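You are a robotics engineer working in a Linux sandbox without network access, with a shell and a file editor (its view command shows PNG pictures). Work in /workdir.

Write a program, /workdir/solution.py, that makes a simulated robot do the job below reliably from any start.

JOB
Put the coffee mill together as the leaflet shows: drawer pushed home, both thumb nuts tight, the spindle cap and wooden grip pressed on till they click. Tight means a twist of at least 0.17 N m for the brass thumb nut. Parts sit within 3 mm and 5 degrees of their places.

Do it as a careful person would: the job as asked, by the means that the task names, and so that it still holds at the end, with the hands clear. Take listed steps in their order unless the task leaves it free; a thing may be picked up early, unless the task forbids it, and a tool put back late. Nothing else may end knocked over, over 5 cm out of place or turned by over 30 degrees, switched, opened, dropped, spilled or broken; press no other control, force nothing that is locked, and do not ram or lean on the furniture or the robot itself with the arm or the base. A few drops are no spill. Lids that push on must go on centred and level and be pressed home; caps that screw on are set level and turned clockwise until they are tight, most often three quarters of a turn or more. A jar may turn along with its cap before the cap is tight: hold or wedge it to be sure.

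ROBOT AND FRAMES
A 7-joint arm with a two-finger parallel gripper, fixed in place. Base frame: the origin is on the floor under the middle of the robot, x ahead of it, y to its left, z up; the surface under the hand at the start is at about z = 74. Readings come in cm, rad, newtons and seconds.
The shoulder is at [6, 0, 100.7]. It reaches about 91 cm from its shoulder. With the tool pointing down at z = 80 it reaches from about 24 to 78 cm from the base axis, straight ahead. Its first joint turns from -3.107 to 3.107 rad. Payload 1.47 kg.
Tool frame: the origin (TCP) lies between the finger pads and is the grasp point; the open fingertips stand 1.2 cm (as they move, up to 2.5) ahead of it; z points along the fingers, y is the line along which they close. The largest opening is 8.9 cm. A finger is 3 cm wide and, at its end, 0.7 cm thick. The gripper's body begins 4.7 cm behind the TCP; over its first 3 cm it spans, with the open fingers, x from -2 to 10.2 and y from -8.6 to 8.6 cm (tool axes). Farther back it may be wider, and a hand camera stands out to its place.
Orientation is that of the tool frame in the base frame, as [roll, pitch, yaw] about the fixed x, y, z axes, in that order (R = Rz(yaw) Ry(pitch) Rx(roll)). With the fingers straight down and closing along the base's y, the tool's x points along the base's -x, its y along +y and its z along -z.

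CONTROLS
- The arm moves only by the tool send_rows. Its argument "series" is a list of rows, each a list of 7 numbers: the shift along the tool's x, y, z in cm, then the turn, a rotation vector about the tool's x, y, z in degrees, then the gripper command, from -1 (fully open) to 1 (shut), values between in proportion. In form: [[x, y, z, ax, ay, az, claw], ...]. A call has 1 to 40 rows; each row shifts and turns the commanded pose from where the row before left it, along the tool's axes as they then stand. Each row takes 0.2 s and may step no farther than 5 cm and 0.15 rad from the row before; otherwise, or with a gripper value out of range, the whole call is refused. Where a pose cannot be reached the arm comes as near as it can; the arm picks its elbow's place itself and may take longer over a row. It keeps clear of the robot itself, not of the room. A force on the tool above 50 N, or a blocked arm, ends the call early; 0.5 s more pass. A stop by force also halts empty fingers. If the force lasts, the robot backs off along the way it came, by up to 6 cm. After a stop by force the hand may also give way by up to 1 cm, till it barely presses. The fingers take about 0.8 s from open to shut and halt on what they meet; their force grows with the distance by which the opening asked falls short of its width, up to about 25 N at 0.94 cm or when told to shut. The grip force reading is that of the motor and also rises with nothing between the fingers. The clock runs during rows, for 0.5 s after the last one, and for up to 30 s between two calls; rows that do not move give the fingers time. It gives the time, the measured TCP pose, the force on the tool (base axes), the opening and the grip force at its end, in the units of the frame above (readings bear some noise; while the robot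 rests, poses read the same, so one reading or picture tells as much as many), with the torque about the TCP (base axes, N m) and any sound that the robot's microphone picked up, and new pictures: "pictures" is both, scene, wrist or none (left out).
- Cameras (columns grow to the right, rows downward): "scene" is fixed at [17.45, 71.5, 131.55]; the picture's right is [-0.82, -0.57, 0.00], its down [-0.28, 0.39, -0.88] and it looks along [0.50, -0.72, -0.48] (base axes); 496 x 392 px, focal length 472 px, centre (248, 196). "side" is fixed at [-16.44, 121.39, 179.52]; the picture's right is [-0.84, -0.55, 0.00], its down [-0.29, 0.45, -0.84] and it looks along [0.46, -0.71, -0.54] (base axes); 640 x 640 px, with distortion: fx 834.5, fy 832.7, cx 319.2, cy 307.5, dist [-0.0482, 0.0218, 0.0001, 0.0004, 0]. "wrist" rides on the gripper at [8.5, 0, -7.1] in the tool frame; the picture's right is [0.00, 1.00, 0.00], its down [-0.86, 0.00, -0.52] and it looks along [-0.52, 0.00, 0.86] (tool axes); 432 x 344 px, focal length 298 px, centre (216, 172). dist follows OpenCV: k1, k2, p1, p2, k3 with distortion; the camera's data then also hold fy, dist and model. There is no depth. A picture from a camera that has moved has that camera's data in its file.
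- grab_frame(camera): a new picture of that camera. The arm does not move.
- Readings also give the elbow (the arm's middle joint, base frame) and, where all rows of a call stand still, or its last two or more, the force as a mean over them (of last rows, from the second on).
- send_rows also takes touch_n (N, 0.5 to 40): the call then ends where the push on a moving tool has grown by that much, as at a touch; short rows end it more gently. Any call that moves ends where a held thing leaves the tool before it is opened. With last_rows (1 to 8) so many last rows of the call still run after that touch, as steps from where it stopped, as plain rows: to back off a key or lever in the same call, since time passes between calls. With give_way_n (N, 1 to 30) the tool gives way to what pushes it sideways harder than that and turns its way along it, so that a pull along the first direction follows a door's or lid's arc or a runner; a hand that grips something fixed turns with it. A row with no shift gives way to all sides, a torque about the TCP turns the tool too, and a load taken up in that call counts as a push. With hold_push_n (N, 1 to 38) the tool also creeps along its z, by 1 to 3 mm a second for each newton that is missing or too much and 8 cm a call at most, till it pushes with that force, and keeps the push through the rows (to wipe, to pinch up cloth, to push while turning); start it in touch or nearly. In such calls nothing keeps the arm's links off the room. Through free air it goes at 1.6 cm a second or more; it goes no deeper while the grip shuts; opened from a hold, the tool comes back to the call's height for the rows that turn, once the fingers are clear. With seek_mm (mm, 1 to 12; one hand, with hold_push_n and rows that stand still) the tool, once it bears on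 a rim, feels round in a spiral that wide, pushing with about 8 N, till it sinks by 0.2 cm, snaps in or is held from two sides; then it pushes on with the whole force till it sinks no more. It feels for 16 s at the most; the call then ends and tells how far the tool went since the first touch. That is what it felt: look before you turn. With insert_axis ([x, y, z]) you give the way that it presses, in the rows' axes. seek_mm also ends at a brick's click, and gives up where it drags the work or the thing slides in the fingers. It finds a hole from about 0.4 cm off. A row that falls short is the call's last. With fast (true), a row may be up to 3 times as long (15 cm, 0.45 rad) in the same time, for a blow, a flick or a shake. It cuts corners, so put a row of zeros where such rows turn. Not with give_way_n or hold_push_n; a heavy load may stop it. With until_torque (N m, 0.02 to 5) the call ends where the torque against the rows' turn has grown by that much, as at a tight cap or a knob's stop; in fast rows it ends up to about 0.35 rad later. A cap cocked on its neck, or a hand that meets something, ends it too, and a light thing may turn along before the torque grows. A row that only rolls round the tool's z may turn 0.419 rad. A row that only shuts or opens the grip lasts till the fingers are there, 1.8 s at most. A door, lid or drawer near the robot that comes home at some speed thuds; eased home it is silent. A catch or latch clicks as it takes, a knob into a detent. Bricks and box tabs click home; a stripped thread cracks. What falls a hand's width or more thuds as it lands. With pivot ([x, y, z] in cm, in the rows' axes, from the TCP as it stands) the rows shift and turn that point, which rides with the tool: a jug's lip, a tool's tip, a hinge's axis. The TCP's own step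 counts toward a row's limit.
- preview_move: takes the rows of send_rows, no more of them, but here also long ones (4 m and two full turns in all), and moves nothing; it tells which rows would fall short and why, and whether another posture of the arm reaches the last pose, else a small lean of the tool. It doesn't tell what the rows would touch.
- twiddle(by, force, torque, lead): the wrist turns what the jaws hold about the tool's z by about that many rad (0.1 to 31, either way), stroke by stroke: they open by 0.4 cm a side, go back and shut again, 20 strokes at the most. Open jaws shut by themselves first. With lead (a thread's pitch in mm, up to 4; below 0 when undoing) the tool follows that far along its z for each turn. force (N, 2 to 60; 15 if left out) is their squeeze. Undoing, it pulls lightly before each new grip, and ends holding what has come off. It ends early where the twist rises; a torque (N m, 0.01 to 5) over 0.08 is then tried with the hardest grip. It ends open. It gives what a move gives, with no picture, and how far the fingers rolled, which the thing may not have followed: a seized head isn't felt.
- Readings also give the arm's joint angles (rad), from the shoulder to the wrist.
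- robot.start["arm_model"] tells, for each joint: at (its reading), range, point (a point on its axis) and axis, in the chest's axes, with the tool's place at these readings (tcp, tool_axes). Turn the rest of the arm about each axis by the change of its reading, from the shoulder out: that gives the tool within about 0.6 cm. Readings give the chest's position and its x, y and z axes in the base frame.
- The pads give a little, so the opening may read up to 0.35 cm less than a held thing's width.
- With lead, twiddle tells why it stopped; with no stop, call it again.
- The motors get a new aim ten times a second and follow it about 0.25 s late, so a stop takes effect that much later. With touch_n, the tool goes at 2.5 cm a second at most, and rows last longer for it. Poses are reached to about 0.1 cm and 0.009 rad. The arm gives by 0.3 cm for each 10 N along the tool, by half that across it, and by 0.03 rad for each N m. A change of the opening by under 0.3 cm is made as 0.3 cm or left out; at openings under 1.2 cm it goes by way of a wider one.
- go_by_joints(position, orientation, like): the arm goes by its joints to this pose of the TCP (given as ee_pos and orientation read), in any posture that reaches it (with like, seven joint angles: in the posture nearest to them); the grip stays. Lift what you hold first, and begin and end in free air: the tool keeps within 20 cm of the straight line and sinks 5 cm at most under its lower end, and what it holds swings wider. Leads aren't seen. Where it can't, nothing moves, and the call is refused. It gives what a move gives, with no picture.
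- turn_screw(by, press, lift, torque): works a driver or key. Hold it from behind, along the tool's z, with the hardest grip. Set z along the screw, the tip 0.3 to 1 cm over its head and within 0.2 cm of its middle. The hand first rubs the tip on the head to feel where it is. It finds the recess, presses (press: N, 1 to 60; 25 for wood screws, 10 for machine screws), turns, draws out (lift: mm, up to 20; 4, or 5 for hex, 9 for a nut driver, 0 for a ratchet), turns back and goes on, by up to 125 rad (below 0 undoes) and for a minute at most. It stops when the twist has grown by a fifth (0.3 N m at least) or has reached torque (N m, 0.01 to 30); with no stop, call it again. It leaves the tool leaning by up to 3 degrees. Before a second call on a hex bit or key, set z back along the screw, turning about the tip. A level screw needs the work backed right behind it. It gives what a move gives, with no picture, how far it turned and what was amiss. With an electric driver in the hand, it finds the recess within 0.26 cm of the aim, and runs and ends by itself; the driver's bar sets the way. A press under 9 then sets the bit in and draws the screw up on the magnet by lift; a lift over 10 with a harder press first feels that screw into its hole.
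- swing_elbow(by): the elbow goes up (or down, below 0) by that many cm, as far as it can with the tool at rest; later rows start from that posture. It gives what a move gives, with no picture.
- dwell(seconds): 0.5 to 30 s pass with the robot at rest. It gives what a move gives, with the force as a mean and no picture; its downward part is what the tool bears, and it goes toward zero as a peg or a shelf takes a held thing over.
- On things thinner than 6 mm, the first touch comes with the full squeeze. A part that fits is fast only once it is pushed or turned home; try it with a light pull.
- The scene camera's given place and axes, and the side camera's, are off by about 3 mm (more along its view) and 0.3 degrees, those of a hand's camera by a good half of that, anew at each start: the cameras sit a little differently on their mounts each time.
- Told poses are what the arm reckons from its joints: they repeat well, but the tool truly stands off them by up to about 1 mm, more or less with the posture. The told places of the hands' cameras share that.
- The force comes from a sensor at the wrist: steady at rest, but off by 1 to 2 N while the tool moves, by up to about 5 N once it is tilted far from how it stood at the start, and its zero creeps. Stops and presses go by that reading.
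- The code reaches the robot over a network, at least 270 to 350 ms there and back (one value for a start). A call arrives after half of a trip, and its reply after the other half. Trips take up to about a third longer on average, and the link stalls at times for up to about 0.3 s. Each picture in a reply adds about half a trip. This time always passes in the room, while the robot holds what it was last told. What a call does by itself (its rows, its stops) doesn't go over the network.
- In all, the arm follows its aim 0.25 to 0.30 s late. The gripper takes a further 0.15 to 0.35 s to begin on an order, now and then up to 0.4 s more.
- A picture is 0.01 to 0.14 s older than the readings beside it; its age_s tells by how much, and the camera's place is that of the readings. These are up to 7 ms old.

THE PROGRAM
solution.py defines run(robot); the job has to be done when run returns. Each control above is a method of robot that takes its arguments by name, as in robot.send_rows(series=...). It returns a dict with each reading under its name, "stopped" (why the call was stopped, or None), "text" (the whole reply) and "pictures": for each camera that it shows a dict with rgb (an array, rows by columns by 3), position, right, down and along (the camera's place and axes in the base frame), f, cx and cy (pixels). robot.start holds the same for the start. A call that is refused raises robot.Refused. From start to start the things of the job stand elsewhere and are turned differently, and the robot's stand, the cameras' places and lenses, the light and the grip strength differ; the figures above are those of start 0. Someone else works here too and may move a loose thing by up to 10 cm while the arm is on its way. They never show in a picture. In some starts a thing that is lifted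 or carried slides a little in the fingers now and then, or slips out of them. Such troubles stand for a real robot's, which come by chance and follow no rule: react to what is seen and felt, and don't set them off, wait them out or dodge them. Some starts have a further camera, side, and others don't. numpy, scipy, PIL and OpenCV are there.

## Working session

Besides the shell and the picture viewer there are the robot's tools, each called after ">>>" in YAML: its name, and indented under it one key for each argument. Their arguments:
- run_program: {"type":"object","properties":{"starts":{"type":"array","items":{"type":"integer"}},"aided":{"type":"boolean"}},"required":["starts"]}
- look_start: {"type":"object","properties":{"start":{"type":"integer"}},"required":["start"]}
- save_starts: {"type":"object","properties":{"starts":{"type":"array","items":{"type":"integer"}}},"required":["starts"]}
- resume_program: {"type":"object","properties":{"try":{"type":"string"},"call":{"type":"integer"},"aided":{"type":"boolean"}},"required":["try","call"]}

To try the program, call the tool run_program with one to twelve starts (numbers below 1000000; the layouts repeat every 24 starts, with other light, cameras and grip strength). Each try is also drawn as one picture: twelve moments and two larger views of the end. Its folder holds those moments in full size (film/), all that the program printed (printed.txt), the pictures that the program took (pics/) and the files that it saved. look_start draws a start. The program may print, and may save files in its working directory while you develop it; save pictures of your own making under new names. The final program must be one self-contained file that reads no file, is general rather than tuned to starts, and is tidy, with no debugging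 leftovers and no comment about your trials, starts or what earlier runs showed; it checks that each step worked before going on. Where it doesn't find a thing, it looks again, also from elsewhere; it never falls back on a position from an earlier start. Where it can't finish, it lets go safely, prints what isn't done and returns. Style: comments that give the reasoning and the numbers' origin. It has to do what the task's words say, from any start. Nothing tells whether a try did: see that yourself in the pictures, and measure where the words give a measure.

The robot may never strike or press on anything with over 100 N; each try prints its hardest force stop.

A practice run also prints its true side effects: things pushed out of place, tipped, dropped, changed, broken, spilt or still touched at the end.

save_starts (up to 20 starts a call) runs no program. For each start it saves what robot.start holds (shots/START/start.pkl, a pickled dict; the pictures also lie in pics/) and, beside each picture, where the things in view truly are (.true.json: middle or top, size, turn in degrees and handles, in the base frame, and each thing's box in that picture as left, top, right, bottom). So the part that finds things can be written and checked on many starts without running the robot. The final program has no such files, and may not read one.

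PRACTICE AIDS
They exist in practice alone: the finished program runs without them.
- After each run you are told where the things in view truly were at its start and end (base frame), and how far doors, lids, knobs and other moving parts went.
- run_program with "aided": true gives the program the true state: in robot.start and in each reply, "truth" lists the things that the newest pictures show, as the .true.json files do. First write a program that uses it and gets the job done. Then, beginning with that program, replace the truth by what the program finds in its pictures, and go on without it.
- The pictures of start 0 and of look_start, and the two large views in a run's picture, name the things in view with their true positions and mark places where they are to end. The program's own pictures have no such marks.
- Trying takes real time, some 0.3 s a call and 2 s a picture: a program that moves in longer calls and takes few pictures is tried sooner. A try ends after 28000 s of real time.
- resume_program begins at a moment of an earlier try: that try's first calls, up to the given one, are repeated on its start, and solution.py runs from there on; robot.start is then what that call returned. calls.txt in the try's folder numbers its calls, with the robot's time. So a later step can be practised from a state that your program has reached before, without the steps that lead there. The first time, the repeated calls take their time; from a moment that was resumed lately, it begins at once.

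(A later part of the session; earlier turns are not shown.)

```bash
cd /workdir; cat src/f_plan.py src/g_parts.py
```

```text
# ---------------------------------------------------------------- keeping clear

WALL = 98.0                     # the wall behind the table, less a centimetre


@lru_cache(maxsize=64)
def hand_balls(opening):
    """Balls (x, y, z, radius) that fill the hand, in the tool's frame; the sizes are
    the task's, and for the links and the camera's bracket those seen in pictures."""
    tip, half, balls = finger_reach(opening), opening / 2, []
    for side in (1, -1):
        balls += [(x, side * (half + y), tip - 0.1, 0.1) for x in (-1.4, 0, 1.4) for y in (0.1, 0.6)]
        balls += [(x, side * (half + r), tip - back, r) for back, r in ((0.35, 0.35), (1, 0.38), (1.7, 0.42), (2.5, 0.48), (3.3, 0.55))
                  for x in np.linspace(r - 1.5, 1.5 - r, 4)]
        balls += [(x, side * (half + out), tip - back, r) for back, out, r in ((4.6, 1.15, 1.15), (6.1, 1.9, 1.3), (7.7, 2.9, 1.4))
                  for x in (-0.4, 0.4)]
    balls += [(x, y, -5.6, 1.0) for x in (-1.4, 0, 1.4) for y in np.linspace(-4.2, 4.2, 7)]
    balls += [(0, y, -8.3, 2.9) for y in (-2.4, 0, 2.4)] + [(0, 0, z, 4.2) for z in (-13, -18, -23)]
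    balls += [(-4.7, y, -10.2, 2.0) for y in (-1.2, 1.2)] + [(9, 0, -7, 2.1), (6.8, 0, -8.8, 1.6), (4.5, 0, -10.5, 1.6)]
    return np.array(balls)


def posed(poses, balls):
    """Balls carried by each of many poses."""
    centres = balls[:, :3] @ np.swapaxes(poses[..., :3, :3], -1, -2) + poses[..., None, :3, 3]
    return np.concatenate([centres, np.broadcast_to(balls[:, 3:], (*centres.shape[:-1], 1))], -1)


def dots(points):
    return np.c_[points, np.zeros(len(points))]


def forearm_balls(pivots):
    """Balls round the forearm and the wrist, for rows of the joints' pivots."""
    shares = np.linspace(0.2, 1, 5)[:, None]
    centres = pivots[:, None, 3] * (1 - shares) + pivots[:, None, 5] * shares
    return np.concatenate([centres, np.full((*centres.shape[:-1], 1), 6.5)], -1)


def clearance(balls, things, room=True, limit=3.0):
    """The smallest gap, up to a limit, between each row of balls and the things, the table and the wall."""
    flat = balls.reshape(-1, 4)
    centres, radii = flat[:, :3], flat[:, 3]
    gaps = np.full(len(flat), limit)
    if room:
        gaps = np.minimum(gaps, np.minimum(centres[:, 2] - TABLE, WALL - centres[:, 0]) - radii)
    low, high = (centres - radii[:, None]).min(0) - limit, (centres + radii[:, None]).max(0) + limit
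    for thing in things:
        middle, half = thing.middle, np.abs(thing.pose[:3, :3]) @ (thing.shape.bounds[1] - thing.shape.middle)
        if (middle - half > high).any() or (middle + half < low).any():
            continue
        near = np.nonzero(centres[:, 2] - radii < middle[2] + half[2] + limit)[0]
        near = near[(np.abs(centres[near, :2] - middle[:2]) - half[:2]).max(1) < radii[near] + limit]
        for solid in thing.shape.solids if len(near) else ():
            own = carry(solid.back @ inverse(thing.pose), centres[near])
            close = np.maximum(solid.bounds[0] - own, own - solid.bounds[1]).max(1) < radii[near] + gaps[near]
            if close.any():
                gaps[near[close]] = np.minimum(gaps[near[close]], solid.distance(own[close]) - radii[near[close]])
    return gaps.reshape(balls.shape[:-1]).min(-1)


def raised(poses, vector):
    return shift(*vector) @ poses


def backed(poses, distance):
    return poses @ shift(z=-distance)


# ---------------------------------------------------------------- grasps

class Pinch:
    """A line on a part that can lie between the pads, which then close along `across` to `width`."""

    def __init__(self, width, foot, top, across=Y, cost=0.0):
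        self.width, self.across, self.cost = width, unit(across), cost
        self.foot, self.top = (end * Z if np.isscalar(end) else np.array(end, float) for end in (foot, top))


class Grasp:
    """The tool's pose in a part's frame, and the fingers' opening on it and beside it."""

    def __init__(self, tool, width, opening, cost=0.0):
        self.tool, self.width, self.opening, self.cost = tool, width, opening, cost


HOVER = 6.0                     # the fingers come in and go out straight over this distance


def ways_in(tools):
    return np.stack([backed(tools, way) for way in (0, 0.8, 2, 3.6, HOVER)], -3)


@lru_cache(maxsize=None)
def grasps_on(shape, pinches):
    """The ways to lay the pads on a shape's pinches: from all round, more or less deep,
    in the pads' middle or off it.  The more of the line they cover, the surer they hold."""
    grasps, alone = [], [Thing(shape, np.eye(4))]
    for pinch in pinches:
        span, along = length(pinch.top - pinch.foot), unit(pinch.top - pinch.foot)
        line, reach = np.linspace(pinch.foot, pinch.top, 21), finger_reach(pinch.width)
        frame = shift(*line[10])
        frame[:3, :3] = np.transpose([np.cross(along, pinch.across), pinch.across, -along])
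        depths = np.r_[span / 2 - 0.1, np.arange(min(0.35, span / 2) - span / 2, span / 2 + 1.3, 0.2 + span / 10)]
        ways = np.array(list(itertools.product(depths, (0, -0.85, 0.85))))
        tools = np.array([frame @ turn(Y, pitch) for pitch in range(-180, 180, 15)])[:, None] @ np.array(
            [shift(aside, 0, depth - reach) for depth, aside in ways])
        x, _, z, _ = np.moveaxis(posed(inverse(tools), dots(line)), -1, 0)
        inside = np.minimum(1.45 - np.abs(x), np.minimum(reach - z, z - reach + 3.8))
        covered, deepest = span * np.mean(inside > 0.02, -1), inside.max(-1)
        costs = (pinch.cost + 3 * (1 - np.minimum(covered / min(span, 2.6), 1))
                 + 2 * np.maximum(0, 1 - deepest) + 0.5 * np.abs(ways[:, 1]))
        holds = (covered > min(0.45, 0.6 * span)) & (deepest > 0.28)
        for room, cramped in ((1.5, 0), (0.8, 1.5)):
            gaps = clearance(posed(ways_in(tools[holds]), hand_balls(pinch.width + room)), alone, False, 0.3).min(1)
            grasps += [Grasp(tool, pinch.width, pinch.width + room, cost + cramped)
                       for tool, cost, gap in zip(tools[holds], costs[holds], gaps) if gap > 0.22]
    return grasps


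class Planner:
    """Chooses how the hand takes and sets down a part, and its way between poses, among known things."""

    def __init__(self, arm, things):
        self.arm, self.things = arm, things

    def awkwardness(self, tools):
        """A cost for hand poses: leaning is bad, and so is a wrist turned far from its middle.  The arm's
        kinematics keep the point 25 cm behind the TCP between 21 and 72 cm from the shoulder."""
        lean = angle_between(tools[..., :3, 2], -Z)
        outward = (tools[..., :3, 3] - self.arm.shoulder) * [1, 1, 0]
        level = (tools[..., :3, 0] + tools[..., :3, 2] * tools[..., 2:3, 0]) * [1, 1, 0]
        stretch = length(tools[..., :3, 3] - 25 * tools[..., :3, 2] - self.arm.shoulder)
        return np.where((lean < 95) & (stretch > 21) & (stretch < 72),
                        (lean / 22) ** 2 + (angle_between(level, outward) / 130) ** 2, np.inf)

    def crowding(self, poses, opening):
        """A cost for the smallest gap round the hand along each row of poses."""
        gaps = clearance(posed(poses, hand_balls(opening)), self.things, limit=1.5).min(1)
        return np.where(gaps > 0.06, 0.35 / np.maximum(gaps, 0.06) - 0.35 / 1.5, np.inf)

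    def stretching(self, poses):
        """A cost for the arm's posture along each row of poses."""
        joints, reached = self.arm.solve(poses)
        reached &= clearance(forearm_balls(self.arm.forward(joints)[1]), self.things, limit=1.1) > 1
        joints = joints.reshape(len(poses), -1, 7)
        # Straight rows would flip the wrist where its middle joint passes through zero.
        smooth = (np.ptp(joints, axis=1).max(1) < 1.0) & (np.abs(joints[..., 5]).min(1) > 0.22)
        cost = np.maximum(0, 0.9 - joints[..., 3].min(1)) + np.maximum(0, np.abs(joints[..., 6]).max(1) - 2.7)
        return np.where(reached.reshape(len(poses), -1).all(1) & smooth, 6 * cost, np.inf)

    def cheapest(self, grasp, tools, costs, way, most=np.inf):
        """Of some places where the fingers could take or leave a part, the best: its cost and its number.
        The open hand comes or goes along its axis, and the closed one along `way`."""
        numbers = np.nonzero(costs < most)[0]
        if len(numbers):
            numbers = numbers[np.argsort(rough := costs[numbers] + self.crowding(tools[numbers, None], grasp.opening))]
            numbers = numbers[:min(6, np.sum(rough < most))]
        if not len(numbers):
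            return np.inf, None
        coming = ways_in(tools[numbers])
        going = np.stack([raised(tools[numbers], share * way) for share in (0, 0.15, 0.4, 0.7, 1)], 1)
        costs = costs[numbers] + np.maximum(self.crowding(coming, grasp.opening), self.crowding(going, grasp.width))
        left = costs < most
        if left.any():
            costs[left] += self.stretching(np.stack([coming[left, 0], coming[left, -1], going[left, -1]], 1))
        return costs.min(), numbers[costs.argmin()]

    def carrying(self, part, lift, goals, extra, entry, best=24.0):
        """The cheapest grasp that takes a part and brings it to one of the goals: the grasp, the part's
        pose as the grasp takes it, and the goal.  None if all cost more than leaning by 60 degrees."""
        starts, grasps = part.alike(part.pose), grasps_on(part.shape, part.pinches)
        tools = np.array([grasp.tool for grasp in grasps])[:, None]
        tips = np.array([[[x, 0, finger_reach(grasp.width), 1] for x in (-1.5, 1.5)] for grasp in grasps])
        takes, puts = (np.where(np.einsum("pk,gkj,gtj->gpt", poses[:, 2], tools[:, 0], tips).min(2) > TABLE + 0.05,
                                weight * self.awkwardness(poses @ tools) + more, np.inf)
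                       for poses, weight, more in ((starts, 1, 0), (goals, 1.5, extra)))
        bounds = [grasp.cost for grasp in grasps] + takes.min(1) + puts.min(1)
        choice = None
        for number in np.argsort(bounds):
            grasp, most = grasps[number], best - 0.15 - 0.02 * best     # a small gain isn't worth the search
            if bounds[number] >= most:
                break
            put, goal = self.cheapest(grasp, goals @ grasp.tool, puts[number], entry, most - grasp.cost - takes[number].min())
            take, start = self.cheapest(grasp, starts @ grasp.tool, takes[number], lift, most - grasp.cost - put)
            if grasp.cost + take + put < best:
                best, choice = grasp.cost + take + put, (grasp, starts[start], goals[goal])
        self.cost = best  #D
        return choice

    def gaps_along(self, joints, balls):
        tools, pivots, _ = self.arm.forward(joints)
        return tools, np.minimum(clearance(posed(tools, balls), self.things), clearance(forearm_balls(pivots), self.things))

    def route(self, goal, balls):
        """Joint angles to go through to a pose, straight in the joints from one to the next:
        directly, or over poses above the start and the end.  None if there is no such way."""
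        heights = (3, 7, 12, 18, 25)
        ends = []
        for pose, joints in ((self.arm.pose, self.arm.joints), (goal, self.arm.solve(goal)[0][0])):
            inward = unit((self.arm.shoulder - pose[:3, 3]) * [1, 1, 0])
            solved, reached = self.arm.solve([raised(pose, height * (Z + pull * inward)) for height in heights for pull in (0, 0.5, 1.2)])
            ends.append([(0, joints)] + [(height + 2, options[able.argmax()]) for height, options, able
                                         in zip(heights, solved.reshape(-1, 3, 7), reached.reshape(-1, 3)) if able.any()])
        rims, rim_gaps = self.gaps_along([end[0][1] for end in ends], balls)

        @lru_cache(maxsize=None)
        def free(*pair):
            a, b = (ends[side][number][1] for side, number in pair)
            tools, gaps = self.gaps_along(np.linspace(a, b, 2 + int(np.abs(b - a) @ (45, 45, 20, 35, 15, 20, 7))), balls)
            # The arm cuts corners, so a way keeps 2 cm clear, except near an end that is itself tighter.
            need = np.min([min(gap, 0.7 * gap) - 0.05 + 0.2 * length(tools[:, :3, 3] - rim[:3, 3]) for rim, gap in zip(rims, rim_gaps)], 0)
            return (gaps > np.minimum(need, 2.0)).all()

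        for i, j in sorted(itertools.product(*(range(len(end)) for end in ends)), key=lambda pair: ends[0][pair[0]][0] + ends[1][pair[1]][0]):
            if free((0, 0), (0, i)) and free((1, j), (1, 0)) and free((0, i), (1, j)):
                return [ends[0][i][1]] * (i > 0) + [ends[1][j][1]] * (j > 0) + [ends[1][0][1]]
        return None


# ---------------------------------------------------------------- the parts and their seats

def both_ways(width, foot, top, across, cost=0.0):
    return [Pinch(width, foot, top, side * np.array(across), cost) for side in (1, -1)]


def new_parts():
    """The mill's parts.  Large and plain ones come first, since what is found is left out of later
    searches.  The widths are what the fingers read on them; a pinch far from the weight costs more."""
    rim = both_ways(0.66, (4.95, 0, 2.95), (5.38, 0, 4.2), (1.25, 0, -0.43))
    bar = [pinch for x in (0, -2, 2, -3.6, 3.6) for pinch in both_ways(2.2, (x, 0, 0), (x, 0, 0.8), Y, 0.5 * abs(x))]
    hub = both_ways(2.4, 0.05, 1.3, Y) + both_ways(1.14, (3.3, 0, 0.55), (3.3, 0, 1.2), Y, 3)
    knob = [Pinch(1.41, (0, KNOB, 0.9), (0, KNOB, 2.05), turn(Z, yaw)[:3, 0]) for yaw in range(0, 360, 45)]
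    walls = [pinch for x in (0, -2.6, 2.6) for pinch in both_ways(0.99, (x, -0.5, 3.0), (x, -0.5, 4.8), Y, 0.4 * abs(x))]
    walls += [pinch for x in (-4.38, 4.38) for y in (2.0, 5.5, 9) for pinch in both_ways(0.48, (x, y, 2), (x, y, 4), X, 3)]
    walls += both_ways(0.48, (0, 11.06, 2), (0, 11.06, 4), Y, 3)
    pillar, nut = [Pinch(1.6, 0, 4.7)], [Pinch(2.4, 0.4, 1.4)]
    return [Part("hopper", HOPPER, BRASS, rim, lies=45),
            Part("bridge", BRIDGE, BLACK, bar, spins=2, flips=True),
            Part("crank", CRANK, BLACK, hub, spins=1),
            *(Part("lid", LID, WOOD, knob, spins=1) for _ in range(2)),
            Part("drawer", DRAWER, WOOD, walls, spins=1),
            Part("washer", WASHER, RED, [Pinch(2.8, 0, 0.4)], flips=True),
            Part("wheel", WHEEL, STEEL, [Pinch(4.0, 0, 0.8)], flips=True),
            Part("burr", BURR, DULL_STEEL, [Pinch(4.2, 0.05, 2.55)], flips=True),
            Part("spindle", SPINDLE, DULL_STEEL, [Pinch(0.8, 4.8, 10.4)], lies=85),
            Part("collar", COLLAR, STEEL, [Pinch(2.2, 0, 0.8)], flips=True),
            Part("spring", SPRING, STEEL, [Pinch(1.6, 0, 1.95)], flips=True),
            *(Part("pillar", PILLAR, BRASS, pillar, flips=True) for _ in range(2)),
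            Part("bush", BUSH, BRONZE, [Pinch(2.4, 0.8, 1.5)], lies=55),
            *(Part("nut", NUT, PALE_BRASS, nut) for _ in range(2)),
            Part("cap", CAP, BRASS, [Pinch(1.76, 0, 1.2)]),
            Part("grip", GRIP, WOOD, [Pinch(2.76, 2.2, 3.4)], lies=82)]


TIP, STUD_TOP = 19.3, 15.9      # heights in the mill of the spindle's and the studs' ends
DRAWER_OUT = 4.5                # the drawer is let go this far out; its weight is then over the mill's foot
TIGHT = 0.25                    # N m; the task asks for 0.17

# A height in the mill at which a part's foot has to find an opening, the thing
# that it must fit there, and how far to the back of its seat it should pass.
Gate = namedtuple("Gate", "height guide aside", defaults=[0.0])


class Step:
    """A step of the leaflet: a part, its seat in the mill's frame, and its gates.  A part that
    slides down by itself may be let go `drop` above its seat, and one that has to be
    screwed or pressed goes in freely only to `proud` above it."""

    def __init__(self, name, seat, *gates, drop=0.0, proud=0.0):
        self.name, self.seat, self.drop, self.proud = name, seat, drop, proud
        self.gates = [Gate(*gate) for gate in gates]


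ON_TIP, ON_STUD = (TIP, "spindle"), (STUD_TOP, "mill")
STEPS = [Step("drawer", shift(0, -6.5, 1.15)),
         Step("burr", shift(z=7.8), (9.3, "mill")),
         Step("spindle", shift(z=6.0), (10.4, "mill"), (7.6, "mill")),
         Step("spring", shift(z=10.4), ON_TIP, drop=0.5),
         Step("collar", shift(z=12.35), ON_TIP, drop=0.5),
         *(Step("pillar", shift(x, 0, 9.0), ON_STUD) for x in (-STUD, STUD)),
         Step("hopper", shift(z=9.35), (TIP, "mill"), (10.4, "burr")),
         Step("bridge", shift(z=13.7), ON_TIP, ON_STUD),
         Step("bush", shift(z=13.7), ON_TIP, (14.5, "bridge")),
         *(Step("nut", shift(x, 0, 14.5), ON_STUD, proud=0.8) for x in (-STUD, STUD)),
         *(Step("lid", shift(z=13.25) @ turn(Z, yaw), (15.2, "hopper", 0.25), (13.6, "hopper")) for yaw in (0, 180)),
         Step("wheel", shift(z=15.25), ON_TIP, drop=0.5),
         Step("washer", shift(z=16.05), ON_TIP, drop=0.5),
         Step("crank", shift(z=16.45), ON_TIP),
         Step("cap", shift(z=18.15), ON_TIP, proud=0.1),
         Step("grip", shift(THROW, 0, 17.75), (19.65, "crank"), proud=0.1)]
```

```bash
cd /workdir; cat src/h_scout.py
```

```text
# ---------------------------------------------------------------- knowing where things are

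class Scout:
    """Moves the hand among the things on the table, and keeps track of where they are."""

    def __init__(self, robot):
        self.robot, self.arm = robot, Arm(robot)
        self.lens = Lens(robot.start["pictures"]["wrist"], self.arm.pose)
        self.parts, self.boards, self.others = new_parts(), [], []
        self.mill = Thing(MILL)
        self.held = self.grasp = self.hold = None   # the part in the fingers, their grasp, its pose in the tool's frame

    def things(self, *but):
        return [thing for thing in (*self.boards, self.mill, *self.others, *self.parts)
                if thing.pose is not None and thing is not self.held and thing not in but]

    def planner(self, *but):
        return Planner(self.arm, self.things(*but))

    def look(self):
        return View(self.robot.grab_frame(camera="wrist")["pictures"]["wrist"], self.lens, self.arm.opening)

    def feel(self):
        """Note where the held part now is, and make sure that it is still between the pads."""
        if self.held is None:
            return
        part = self.held
        part.pose = self.arm.pose @ self.hold
        if "left the tool" in self.arm.stopped:
            self.arm.grip(0)    # the fingers close in on it again if it only slid
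        if self.arm.opening < 0.25:
            self.held = None
            part.lose()
            raise Trouble(f"the {part.name} slipped out of the fingers")

    def move(self, *goals, **options):
        """Glide, and go on after a stop that only came from a hitch in the grip.  True if nothing was met."""
        for _ in range(4):
            arrived = self.arm.glide(*goals, **options)
            hitch = "left the tool" in self.arm.stopped
            self.feel()
            if not hitch or len(goals) > 1:
                break
        return arrived

    def travel(self, goal):
        """Go to a pose by a way that is clear of all known things."""
        for _ in range(4):
            balls = hand_balls(round(self.arm.opening, 1))
            if self.held:
                balls = np.r_[balls, dots(carry(self.hold, self.held.shape.skin))]
            route = self.planner().route(goal, balls)
            LOG("route", goal[:3, 3], route and len(route))  #D
            if route is None:
                raise Trouble("there is no clear way for the hand")
            if all(self.arm.jump(joints) for joints in route):
                return self.feel()
            why = self.arm.stopped
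            self.feel()
            if "left the tool" not in why:
                break
        raise Trouble(f"the arm was stopped on its way: {why}")

    def aimed(self, attitudes, eyes):
        """Tool poses with these attitudes that bring the camera to these points."""
        tools = np.array(attitudes)
        tools[..., :3, 3] = eyes - tools[..., :3, :3] @ self.lens.mount[:3, 3]
        return tools

    def survey(self):
        """Pictures of the whole table from three arcs round the shoulder.  The camera stays 34 cm
        above it, where a picture spans 50 cm, and the fingertips 20 cm, above all that stands there."""
        start = raised(self.arm.pose, max(0, 110 - self.arm.pose[2, 3]) * Z)
        if self.mill.pose is None:
            self.arm.jump(self.arm.solve(start)[0][0])      # the elbow may start out low and to one side
        views, sense = [], -1 if self.arm.pose[1, 3] > 0 else 1
        for radius, pitch, span, count in ((44, 22, 54, 5), (60, 28, 54, 8), (76, 45, 49, 8)):
            for bearing in sense * np.linspace(-span, span, count):
                eye = self.arm.shoulder * [1, 1, 0] + radius * turn(Z, bearing)[:3, 0] + 108 * Z
                self.travel(self.aimed(hand_down(bearing, pitch), eye))
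                if self.arm.opening < WIDEST - 0.2:
                    self.arm.grip(WIDEST)
                views.append(self.look())
            sense = -sense
        return views

    def look_at(self, thing, count=2, distance=None, views=()):
        """Add to some pictures of a thing till there are so many, from directions well apart.
        At the usual distance the thing fills the picture's middle, just beyond the fingertips."""
        views, distance = list(views), distance or 15 + 0.7 * thing.shape.size
        points = carry(thing.pose, thing.shape.core[:16])
        attitudes = np.array([hand_down(yaw, pitch) for yaw in range(0, 360, 20) for pitch in (-12, 0, 15, 30, 45)] * 4)
        sights, farther = (attitudes @ self.lens.mount)[:, :3, 2], np.repeat([0, 3, 7, 13], len(attitudes) // 4)
        eyes = thing.middle - (distance + farther[:, None]) * sights
        tools, planner = self.aimed(attitudes, eyes), self.planner()
        costs = 0.15 * planner.awkwardness(tools) + farther / 3
        free = np.isfinite(costs) & (clearance(posed(tools, hand_balls(WIDEST)), planner.things, limit=2.1) > 2)
        eyes, sights, tools, costs = eyes[free], sights[free], tools[free], costs[free]
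        if not len(tools):
            raise Trouble("the camera can't get near enough")
        joints = self.arm.solve(tools)[0]
        costs += planner.stretching(tools[:, None])
        checked = np.zeros(len(tools), bool)
        while len(views) < count:
            effort = 0.6 * np.abs(joints - self.arm.joints).max(1)
            for view in views:
                effort += 8 * np.maximum(0, 1 - angle_between(sights, thing.middle - view.camera[:3, 3]) / 50)
            while not checked[best := np.argmin(costs + effort)]:
                checked[best] = True
                costs[best] += 6 * hidden(points, eyes[best], self.things(thing)).mean()
            if not np.isfinite(costs[best]):
                raise Trouble("the camera can't get near enough")
            self.travel(tools[best])
            if self.arm.opening < WIDEST - 0.2:
                self.arm.grip(WIDEST)
            views.append(self.look())
        return views

    def take_stock(self):
        """Find all that is on the table, and learn the camera's errors on the way."""
        views = self.survey()
        learn_table_tint(self.lens, views)
        self.boards, self.mill = find_boards(views), find_mill(views)
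        calibrate(self.lens, views, [*self.boards, self.mill], [self.mill])
        self.others = [find_leaflet(views, self.boards[1])]
        self.others += find_clutter(views, [self.mill, *self.others])
        find_parts(self.parts, views, self.things(), [board.middle for board in self.boards])
        close = self.look_at(self.mill, 5, 23)
        face_front(self.mill, close)
        calibrate(self.lens, views + close, [*self.boards, self.mill], self.things(*self.boards))
        face_front(self.mill, close)
        LOG("lens", self.lens.error[:3, 3], np.degrees(rotation_vector(self.lens.error)), "missing", [p.name for p in self.parts if p.pose is None])  #D
        SHOW("mill", close, [self.mill], self.things())  #D

    def place_mill(self, pose):
        """What is on the mill goes along with it."""
        for part in self.parts:
            if part.seat is not None:
                part.pose = pose @ inverse(self.mill.pose) @ part.pose
        self.mill.pose = pose

    def refit_mill(self, views, doubt=0.3, reaches=(4, 2.5, 2, 1.5)):
        mill = Thing(MILL, self.mill.pose)
        worth = fit(mill, views, self.things(self.mill) + [self.held] * bool(self.held),
                    (doubt, doubt, 0.001, 0.001, 0.001, 10 * doubt), reaches=reaches)
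        LOG("mill", round(worth, 2), "moved", mill.pose[:2, 3] - self.mill.pose[:2, 3], round(heading(mill.pose[:3, 0]) - heading(self.mill.pose[:3, 0]), 1))  #D
        if worth > FAIR:
            self.place_mill(mill.pose)
        return worth > FAIR

    def search_mill(self, views, reach, swing):
        """Look for the mill within some distance and angle of where it was."""
        offsets = lattice(reach, 0.3)
        self.place_mill(max((best_shift(MILL, self.mill.pose @ turn(Z, yaw), views, offsets)
                             for yaw in range(-swing, swing + 1, 2)), key=first)[1])
        return self.refit_mill(views, 1.0, (8, 5, 3, 2))

    def check_mill(self):
        """Make sure of where the mill stands; it may have been pushed, or moved by someone."""
        if not self.refit_mill(self.look_at(self.mill, 2, 26), 1.0, (8, 5, 3, 2)):
            self.search_mill(self.look_at(self.mill, 3, 36), 12, 44)
            if not self.refit_mill(self.look_at(self.mill, 2, 26), 1.0, (8, 5, 3, 2)):
                raise Trouble("the mill is not where it was")

    def confirm(self, part, views):
        """Fit a loose part afresh in close pictures.  From afar, a small one that lies may pass for upright."""
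        others, guess = self.things(part), Thing(part.shape, part.pose)
        fit(guess, views, others, (1, 1, 0.5, 15, 15, 15), reaches=(8, 5, 3, 2, 1.5))
        found = [(belief(part, guess.pose, views, others), guess.pose)]
        if found[0][0] < (0.8 if part.shape.size < 2.5 else SURE):
            place = np.array([*part.middle[:2], carry(part.pose, part.shape.skin)[:, 2].min() + 0.9])
            found += [locate(part, views, others, [place], upright, 4) for upright in (True, False)]
        worth, pose = max(found, key=first)
        LOG("confirm", part.name, [round(f[0], 2) for f in found], pose is not None and (carry(pose, part.shape.middle), round(tilt_of(pose))))  #D
        SHOW("confirm_" + part.name, views, [Thing(part.shape, pose)], others)  #D
        part.pose = pose if worth > FAIR else None
        return worth > FAIR

    def search_near(self, part):
        spot = Thing(CAP, shift(*part.last[:2], TABLE + 1))
        find_parts([part], self.look_at(spot, 4, 32), self.things(), [part.last])

    def search_on_mill(self, part):
        """A part may lie on the mill at any height, so the search starts from each spot where a small ball would rest."""
        if length((part.last - self.mill.middle)[:2]) > 25:
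            return
        spots = self.mill.pose[:3, 3] + lattice(9, 1.2 + 0.8 * part.shape.size)
        columns = spots[:, None] + np.arange(17, 0, -0.4)[:, None] * Z
        gaps = clearance(dots(columns.reshape(-1, 3))[:, None], self.things(), limit=0.6).reshape(len(spots), -1)
        spots = columns[np.arange(len(spots)), np.argmax(gaps < 0.5, 1)] + 0.6 * Z
        views = self.look_at(Thing(CAP, self.mill.pose @ shift(z=11)), 4, 22)
        worth, pose = max((locate(part, views, self.things(), spots, upright, 12) for upright in (True, False)), key=first)
        part.pose = pose if worth > FAIR else None

    def search_table(self, part):
        find_parts([part], self.survey(), self.things(), [thing.middle for thing in (*self.boards, self.mill)])

    def find(self, part):
        """Get close pictures of a loose part.  If it isn't where it was, look ever farther round for it."""
        if part.pose is not None:
            part.last = part.middle
        for search in (None, self.search_near, self.search_on_mill, self.search_table):
            if search and part.last is not None or search == self.search_table:
                LOG("search", part.name, search.__name__, part.last)  #D
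                search(part)
            if part.pose is not None and self.confirm(part, views := self.look_at(part)):
                return views
        raise Trouble(f"the {part.name} is nowhere to be seen")
```

```bash
cd /workdir; cat src/i_handle.py
```

```text
# ---------------------------------------------------------------- handling things

TOUCH = 4.0                     # N; the force reading wanders by 1 to 2 N while the tool moves
LIFT = 3.0                      # frees a part from the boards' pegs and from the spindle's holder


class Handler(Scout):
    """Takes parts, sets them down, and shifts the mill."""

    def push(self, goal, step=0.1, force=TOUCH):
        """Move till something is met.  A stop may be mere noise, so a second push has to confirm it."""
        for attempt in range(5):
            start = self.arm.pose
            if self.move(goal, step=step, touch_n=force):
                return True
            if attempt and length(self.arm.pose[:3, 3] - start[:3, 3]) < 0.08:
                break
            step = min(step, 0.15)
        return length(self.arm.pose[:3, 3] - goal[:3, 3]) < 0.08

    def take(self, part, grasp, start, views, lift):
        """Close the fingers on a part, lift it, and look how it sits in them."""
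        arm, part.pose = self.arm, start
        arm.grip(grasp.opening)
        self.travel(backed(start @ grasp.tool, HOVER))
        view, others = self.look(), self.things(part)
        before, seen = score(part, views, others), len(view.outline(part, others)) > 30
        fit(part, views + [view], others, (0.3, 0.3, 0.2, 3, 3, 3 if part.spins else 0.001), start, reaches=(3, 2, 1.5))
        LOG("take", part.name, round(before, 2), round(score(part, [view], others), 2), seen, part.middle - carry(start, part.shape.middle))  #D
        SHOW("take_" + part.name, [view], [part], others)  #D
        if seen and score(part, [view], others) < 0.4 * before:
            raise Trouble(f"the {part.name} is no longer where it was seen")
        tool = part.pose @ grasp.tool
        if not (self.push(backed(tool, 1.2), 0.5) and self.push(tool, 0.2)) and length(arm.pose[:3, 3] - tool[:3, 3]) > 0.25:
            self.move(backed(arm.aim, HOVER))
            raise Trouble(f"the fingers met something on their way to the {part.name}")
        arm.grip(0)
        LOG("grip", arm.opening, grasp.width, (inverse(tool) @ arm.pose)[:3, 3])  #D
        if abs(arm.opening - grasp.width) > 0.35:
            width = arm.opening
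            self.release(max(grasp.opening, width + 0.6))
            raise Trouble(f"the fingers closed to {width:.1f} cm on the {part.name}, not to {grasp.width:.1f}")
        # The pads centre the part between them; along them it stays where it was.
        self.held, self.grasp, part.seat = part, grasp, None
        self.hold = shift(*(inverse(arm.pose) @ tool)[:3, 3] * [1, 0, 1]) @ inverse(grasp.tool)
        if not self.push(raised(arm.aim, lift), 0.5, 12):
            self.release()
            raise Trouble(f"the {part.name} is caught on something")
        self.gauge(self.look())

    def gauge(self, view, known_height=False):
        """Find how the held part sits between the pads.  It can only slide along them and swing
        round the line on which they close; one picture can't tell a slide along its line of
        sight, so of the slides that fit, those straight down are preferred."""
        part, tool = self.held, view.tool
        pinch = carry(self.grasp.tool, (finger_reach(self.grasp.width) - 0.6) * Z)
        level, others = np.eye(4), self.things()
        swivel = 3 if part.spins else 0.5

        def refined(pose, doubt, axes):
            guess = Thing(part.shape, pose)
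            return fit(guess, [view], others, doubt, axes, (3, 2, 1.5), True, pinch), guess.pose

        worth, pose = refined(tool @ self.hold, (0.12, 0.12, 0.02 if known_height else 0.1, 1.5, 1.5, swivel), level)
        offsets = lattice(3.5, 0.12, tool[:3, 0], tool[:3, 2])
        bias = 0.12 * np.sqrt(length(offsets[:, :2]) + (4 if known_height else 0.15) * np.abs(offsets[:, 2]))
        found = []
        for swing in range(-60, 61, 4):
            swung = turn(tool[:3, 1], swing, carry(pose, pinch)) @ pose
            scores = view.sweep(part.shape, swung, offsets, True) - bias - 0.001 * abs(swing)
            found.append((scores.max(), shift(*offsets[scores.argmax()]) @ swung))
        slid = max((refined(guess, (0.15, 0.15, 0.1 if known_height else 0.6, 3, 3, swivel), level)
                    for _, guess in sorted(found, key=first)[-3:]), key=first)
        if slid[0] > worth + 0.1:
            worth, pose = slid
        change = inverse(tool) @ pose @ inverse(self.hold)
        LOG("gauge", part.name, round(worth, 2), round(slid[0], 2), carry(pose, pinch) - carry(tool @ self.hold, pinch), np.degrees(rotation_vector(change)), self.arm.opening)  #D
        self.hold, part.pose = inverse(tool) @ pose, pose
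        SHOW("gauge_" + part.name, [view], [part], others, True)  #D
        return worth

    def release(self, opening=None):
        """Open the fingers and draw them straight back."""
        self.held = None
        self.arm.grip(opening or self.grasp.opening)
        self.move(backed(self.arm.aim, 1.5), step=0.5)
        self.move(backed(self.arm.aim, HOVER - 1.5))

    def rests(self, part, reserved):
        """Poses in which a part could stand or lie on a free spot of the table, each with a cost.
        Upright is best; a part that has to lie is easiest to take with its top toward the robot."""
        spots = np.c_[GRID[::4, ::4].reshape(-1, 2), np.full(GRID[::4, ::4, 0].size, TABLE + 0.5)]
        away = length((spots - self.arm.shoulder)[:, :2])
        spots = spots[(away > 34) & (away < 58) & (spots[:, 0] > 33)]
        room = clearance(dots(spots)[:, None], self.things(part) + reserved, False, part.shape.radius + 6)
        spot = spots[np.argmax(8 * room - length(spots - part.middle) + 30 * (length((spots - part.middle)[:, :2]) > 4))]
        home = heading(self.arm.shoulder - spot)
        leans = [(Y, 0, 0)] * (part.shape is not SPINDLE) + (
            [(axis, lean, 12 + abs(lean) / 3) for axis in (X, Y) for lean in (-65, -35, 35, 65)] if part.spins
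            else [(Y, part.lies, 12)])
        poses, costs = [], []
        for (axis, lean, cost), yaw in itertools.product(leans, range(-180, 180, 20)):
            attitude = turn(Z, home + yaw) @ turn(axis, lean) @ shift(*-part.shape.middle)
            for pose in part.alike(attitude)[::1 if lean and not part.spins else 99]:
                poses.append(shift(*spot[:2], TABLE - carry(pose, part.shape.skin)[:, 2].min()) @ pose)
                costs.append(cost + (lean and abs(yaw) / 25))
        return np.array(poses), np.array(costs, float)

    def put_down(self, reserved=()):
        """Set the held part down on a free spot."""
        part = self.held
        grasp = Grasp(inverse(self.hold), self.grasp.width, self.grasp.opening)
        poses, costs = self.rests(part, list(reserved))
        planner = self.planner()
        for drop in (0, 0.4, 1.0, 2.0):     # the fingers may reach lower than the part
            tools = raised(poses, drop * Z) @ grasp.tool
            cost, number = planner.cheapest(grasp, tools, costs + planner.awkwardness(tools), LIFT * Z)
            if np.isfinite(cost):
                break
        else:
            raise Trouble(f"there is no place to put the {part.name} down")
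        LOG("put_down", part.name, carry(poses[number], part.shape.middle), round(tilt_of(poses[number])), drop, round(cost, 1))  #D
        self.travel(raised(tools[number], (LIFT + 1) * Z))
        self.gauge(self.look())
        tool = raised(poses[number], drop * Z) @ inverse(self.hold)
        if self.push(raised(tool, 0.7 * Z), 0.4):
            self.push(raised(tool, -0.5 * Z), 0.15)
        self.release()

    def set_aside(self, part, views, reserved=(), lift=LIFT * Z):
        plan = self.planner(part).carrying(part, lift, *self.rests(part, list(reserved)), LIFT * Z, 50)
        if plan is None:
            raise Trouble(f"the fingers can't get at the {part.name}")
        self.take(part, *plan[:2], views, lift)
        self.put_down(reserved)

    def ways_for_mill(self, home, stuck):
        """The best way to slide the mill home: aside from its neighbours, to a spot where it can
        turn, round, and into place.  Gives the way's poses and the parts that are in it."""
        start = np.r_[self.mill.pose[:2, 3], heading(self.mill.pose[:3, 0])]
        end = np.r_[home[:2, 3], start[2] + wrap(heading(home[:3, 0]) - start[2])]
        corners = np.array([[start, start + aside, [*via, start[2]], [*via, end[2]], end] for aside in lattice(3, 1.5)
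                            for via in end[:2] + list(itertools.product((3, 0, -3, -6, -9, -12, -15), (0, -2, 2)))])
        ways = np.concatenate([np.linspace(corners[:, leg], corners[:, leg + 1], count, axis=1)
                               for leg, count in enumerate((3, 8, 13, 6))], 1)
        costs = 0.1 * length(np.diff(corners[..., :2], axis=1)).sum(1)
        cos, sin = np.cos(np.radians(ways[..., 2:])), np.sin(np.radians(ways[..., 2:]))
        blocked = {}
        for thing in self.things(self.mill):
            points = carry(thing.pose, thing.shape.skin)
            points = points[length(points[:, :2] - (start + end)[:2] / 2) < 36]
            if not len(points):
                continue
            x, y = (points[::len(points) // 90 + 1, k] - ways[..., k, None] for k in (0, 1))
            gaps = np.maximum(np.abs(x * cos + y * sin) - 8.8, np.abs(y * cos - x * sin + 0.25) - 8.0).min(-1)
            if thing in self.parts:     # at the end it must leave the fingers room, and the drawer its lane
                lane = np.maximum(np.abs(x * cos + y * sin) - 8, np.abs(y * cos - x * sin + 16) - 9)[:, -1].min(-1)
                blocked[thing] = (gaps.min(1) < np.minimum(1.0, gaps[:, 0] - 0.15)) | (gaps[:, -1] < 1.8) | (lane < 0)
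                costs += blocked[thing] * (40 if thing in stuck else 4)
            else:
                costs += 6 * np.maximum(0, np.minimum(0.8, gaps[:, 0]) - gaps.min(1))
        best = costs.argmin()
        LOG("mill way", corners[best].round(1).tolist(), round(costs[best], 1), [part.name for part in blocked if blocked[part][best]])  #D
        way = [start]
        for corner in corners[best, 1:]:    # the mill twists in the fingers, so it is looked at every 3 cm or 15 degrees
            way += list(np.linspace(way[-1], corner, 1 + int(np.ceil(np.abs((corner - way[-1]) / (3, 3, 15)).max() - 0.1)))[1:])
        return ([shift(x, y, TABLE) @ turn(Z, yaw) for x, y, yaw in way if abs(yaw - start[2]) < 125],
                [part for part in blocked if blocked[part][best]])

    def drag_mill(self, way):
        """Clamp the wall between the mill's well and its front or back, and slide the mill along."""
        arm, planner = self.arm, self.planner(self.mill)
        clamps = np.array([shift(0, side * 4.2, 10.35) @ hand_down(yaw) for side in (1, -1) for yaw in (0, 180)])
        tools = np.array(way) @ clamps[:, None]
        joints, reached = arm.solve(tools)
        wrist = np.unwrap(joints[:, 6].reshape(len(clamps), -1))
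        costs = np.abs(wrist).max(1) + planner.crowding(tools, 5.8) + 10 * ~reached.reshape(len(clamps), -1).all(1)
        clamp = clamps[costs.argmin()]
        arm.grip(5.8)
        self.travel(backed(self.mill.pose @ clamp, HOVER))
        if not (self.refit_mill([self.look()]) and self.push(self.mill.pose @ clamp, 0.4)):
            self.move(backed(arm.aim, HOVER))
            raise Trouble("the fingers did not get into the mill's well")
        arm.grip(0)
        LOG("clamp", arm.opening)  #D
        for goal in way[1:] + way[-1:]:
            grasp = inverse(self.mill.pose) @ arm.aim
            went = arm.glide(goal @ grasp, step=1.0, degrees=5)
            self.place_mill(arm.pose @ inverse(grasp))
            self.mill.pose = shift(*self.mill.pose[:2, 3], TABLE) @ turn(Z, heading(self.mill.pose[:3, 0]))
            if not (self.search_mill([view := self.look()], 1.8, 18) and went):
                break
            SHOW("drag", [view], [self.mill], self.things())  #D
            LOG("drag", self.mill.pose[:2, 3] - goal[:2, 3], round(wrap(heading(self.mill.pose[:3, 0]) - heading(goal[:3, 0]))), "lag", np.degrees(rotation_vector(inverse(self.mill.pose @ clamp) @ arm.pose))[2].round(), arm.opening, arm.force)  #D
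        arm.glide(self.mill.pose @ clamp, step=0.5, degrees=5, touch_n=10)      # take the twist out of the grip
        self.release(6.0)

    def bring_mill(self):
        """Slide the mill to where the arm reaches all round it: between the boards,
        50 cm from the shoulder, with the drawer's opening toward the robot."""
        home = shift(self.arm.shoulder[0] + 50, np.mean([board.middle[1] for board in self.boards]), TABLE) @ turn(Z, -90)
        stuck = []
        for _ in range(14):
            try:
                way, blockers = self.ways_for_mill(home, stuck)
                blockers = [part for part in blockers if part not in stuck]
                if blockers:
                    stuck.append(part := blockers[0])
                    lane = [Thing(DRAWER, home @ shift(0, -y)) for y in (16, 22)]
                    self.set_aside(part, self.find(part), [Thing(MILL, pose) for pose in (*way, home)] + lane)
                    stuck.pop()
                elif length(self.mill.pose[:3, 3] - home[:3, 3]) > 2.2 or angle_between(self.mill.pose[:3, 0], home[:3, 0]) > 8:
                    self.drag_mill(way)
                    self.check_mill()
                    stuck = []
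                else:
                    return
            except Trouble as trouble:
                self.recover(trouble)
        raise Trouble("the mill could not be brought within reach")

    def recover(self, trouble):
        """Get back to empty fingers in free air, with the mill's place known."""
        print("Trying again:", trouble)
        LOG("TROUBLE", trouble)  #D
        try:
            if self.held:
                self.put_down()
        except Trouble as again:
            print("Trying again:", again)
            if self.held:
                self.release()
        self.check_mill()
```

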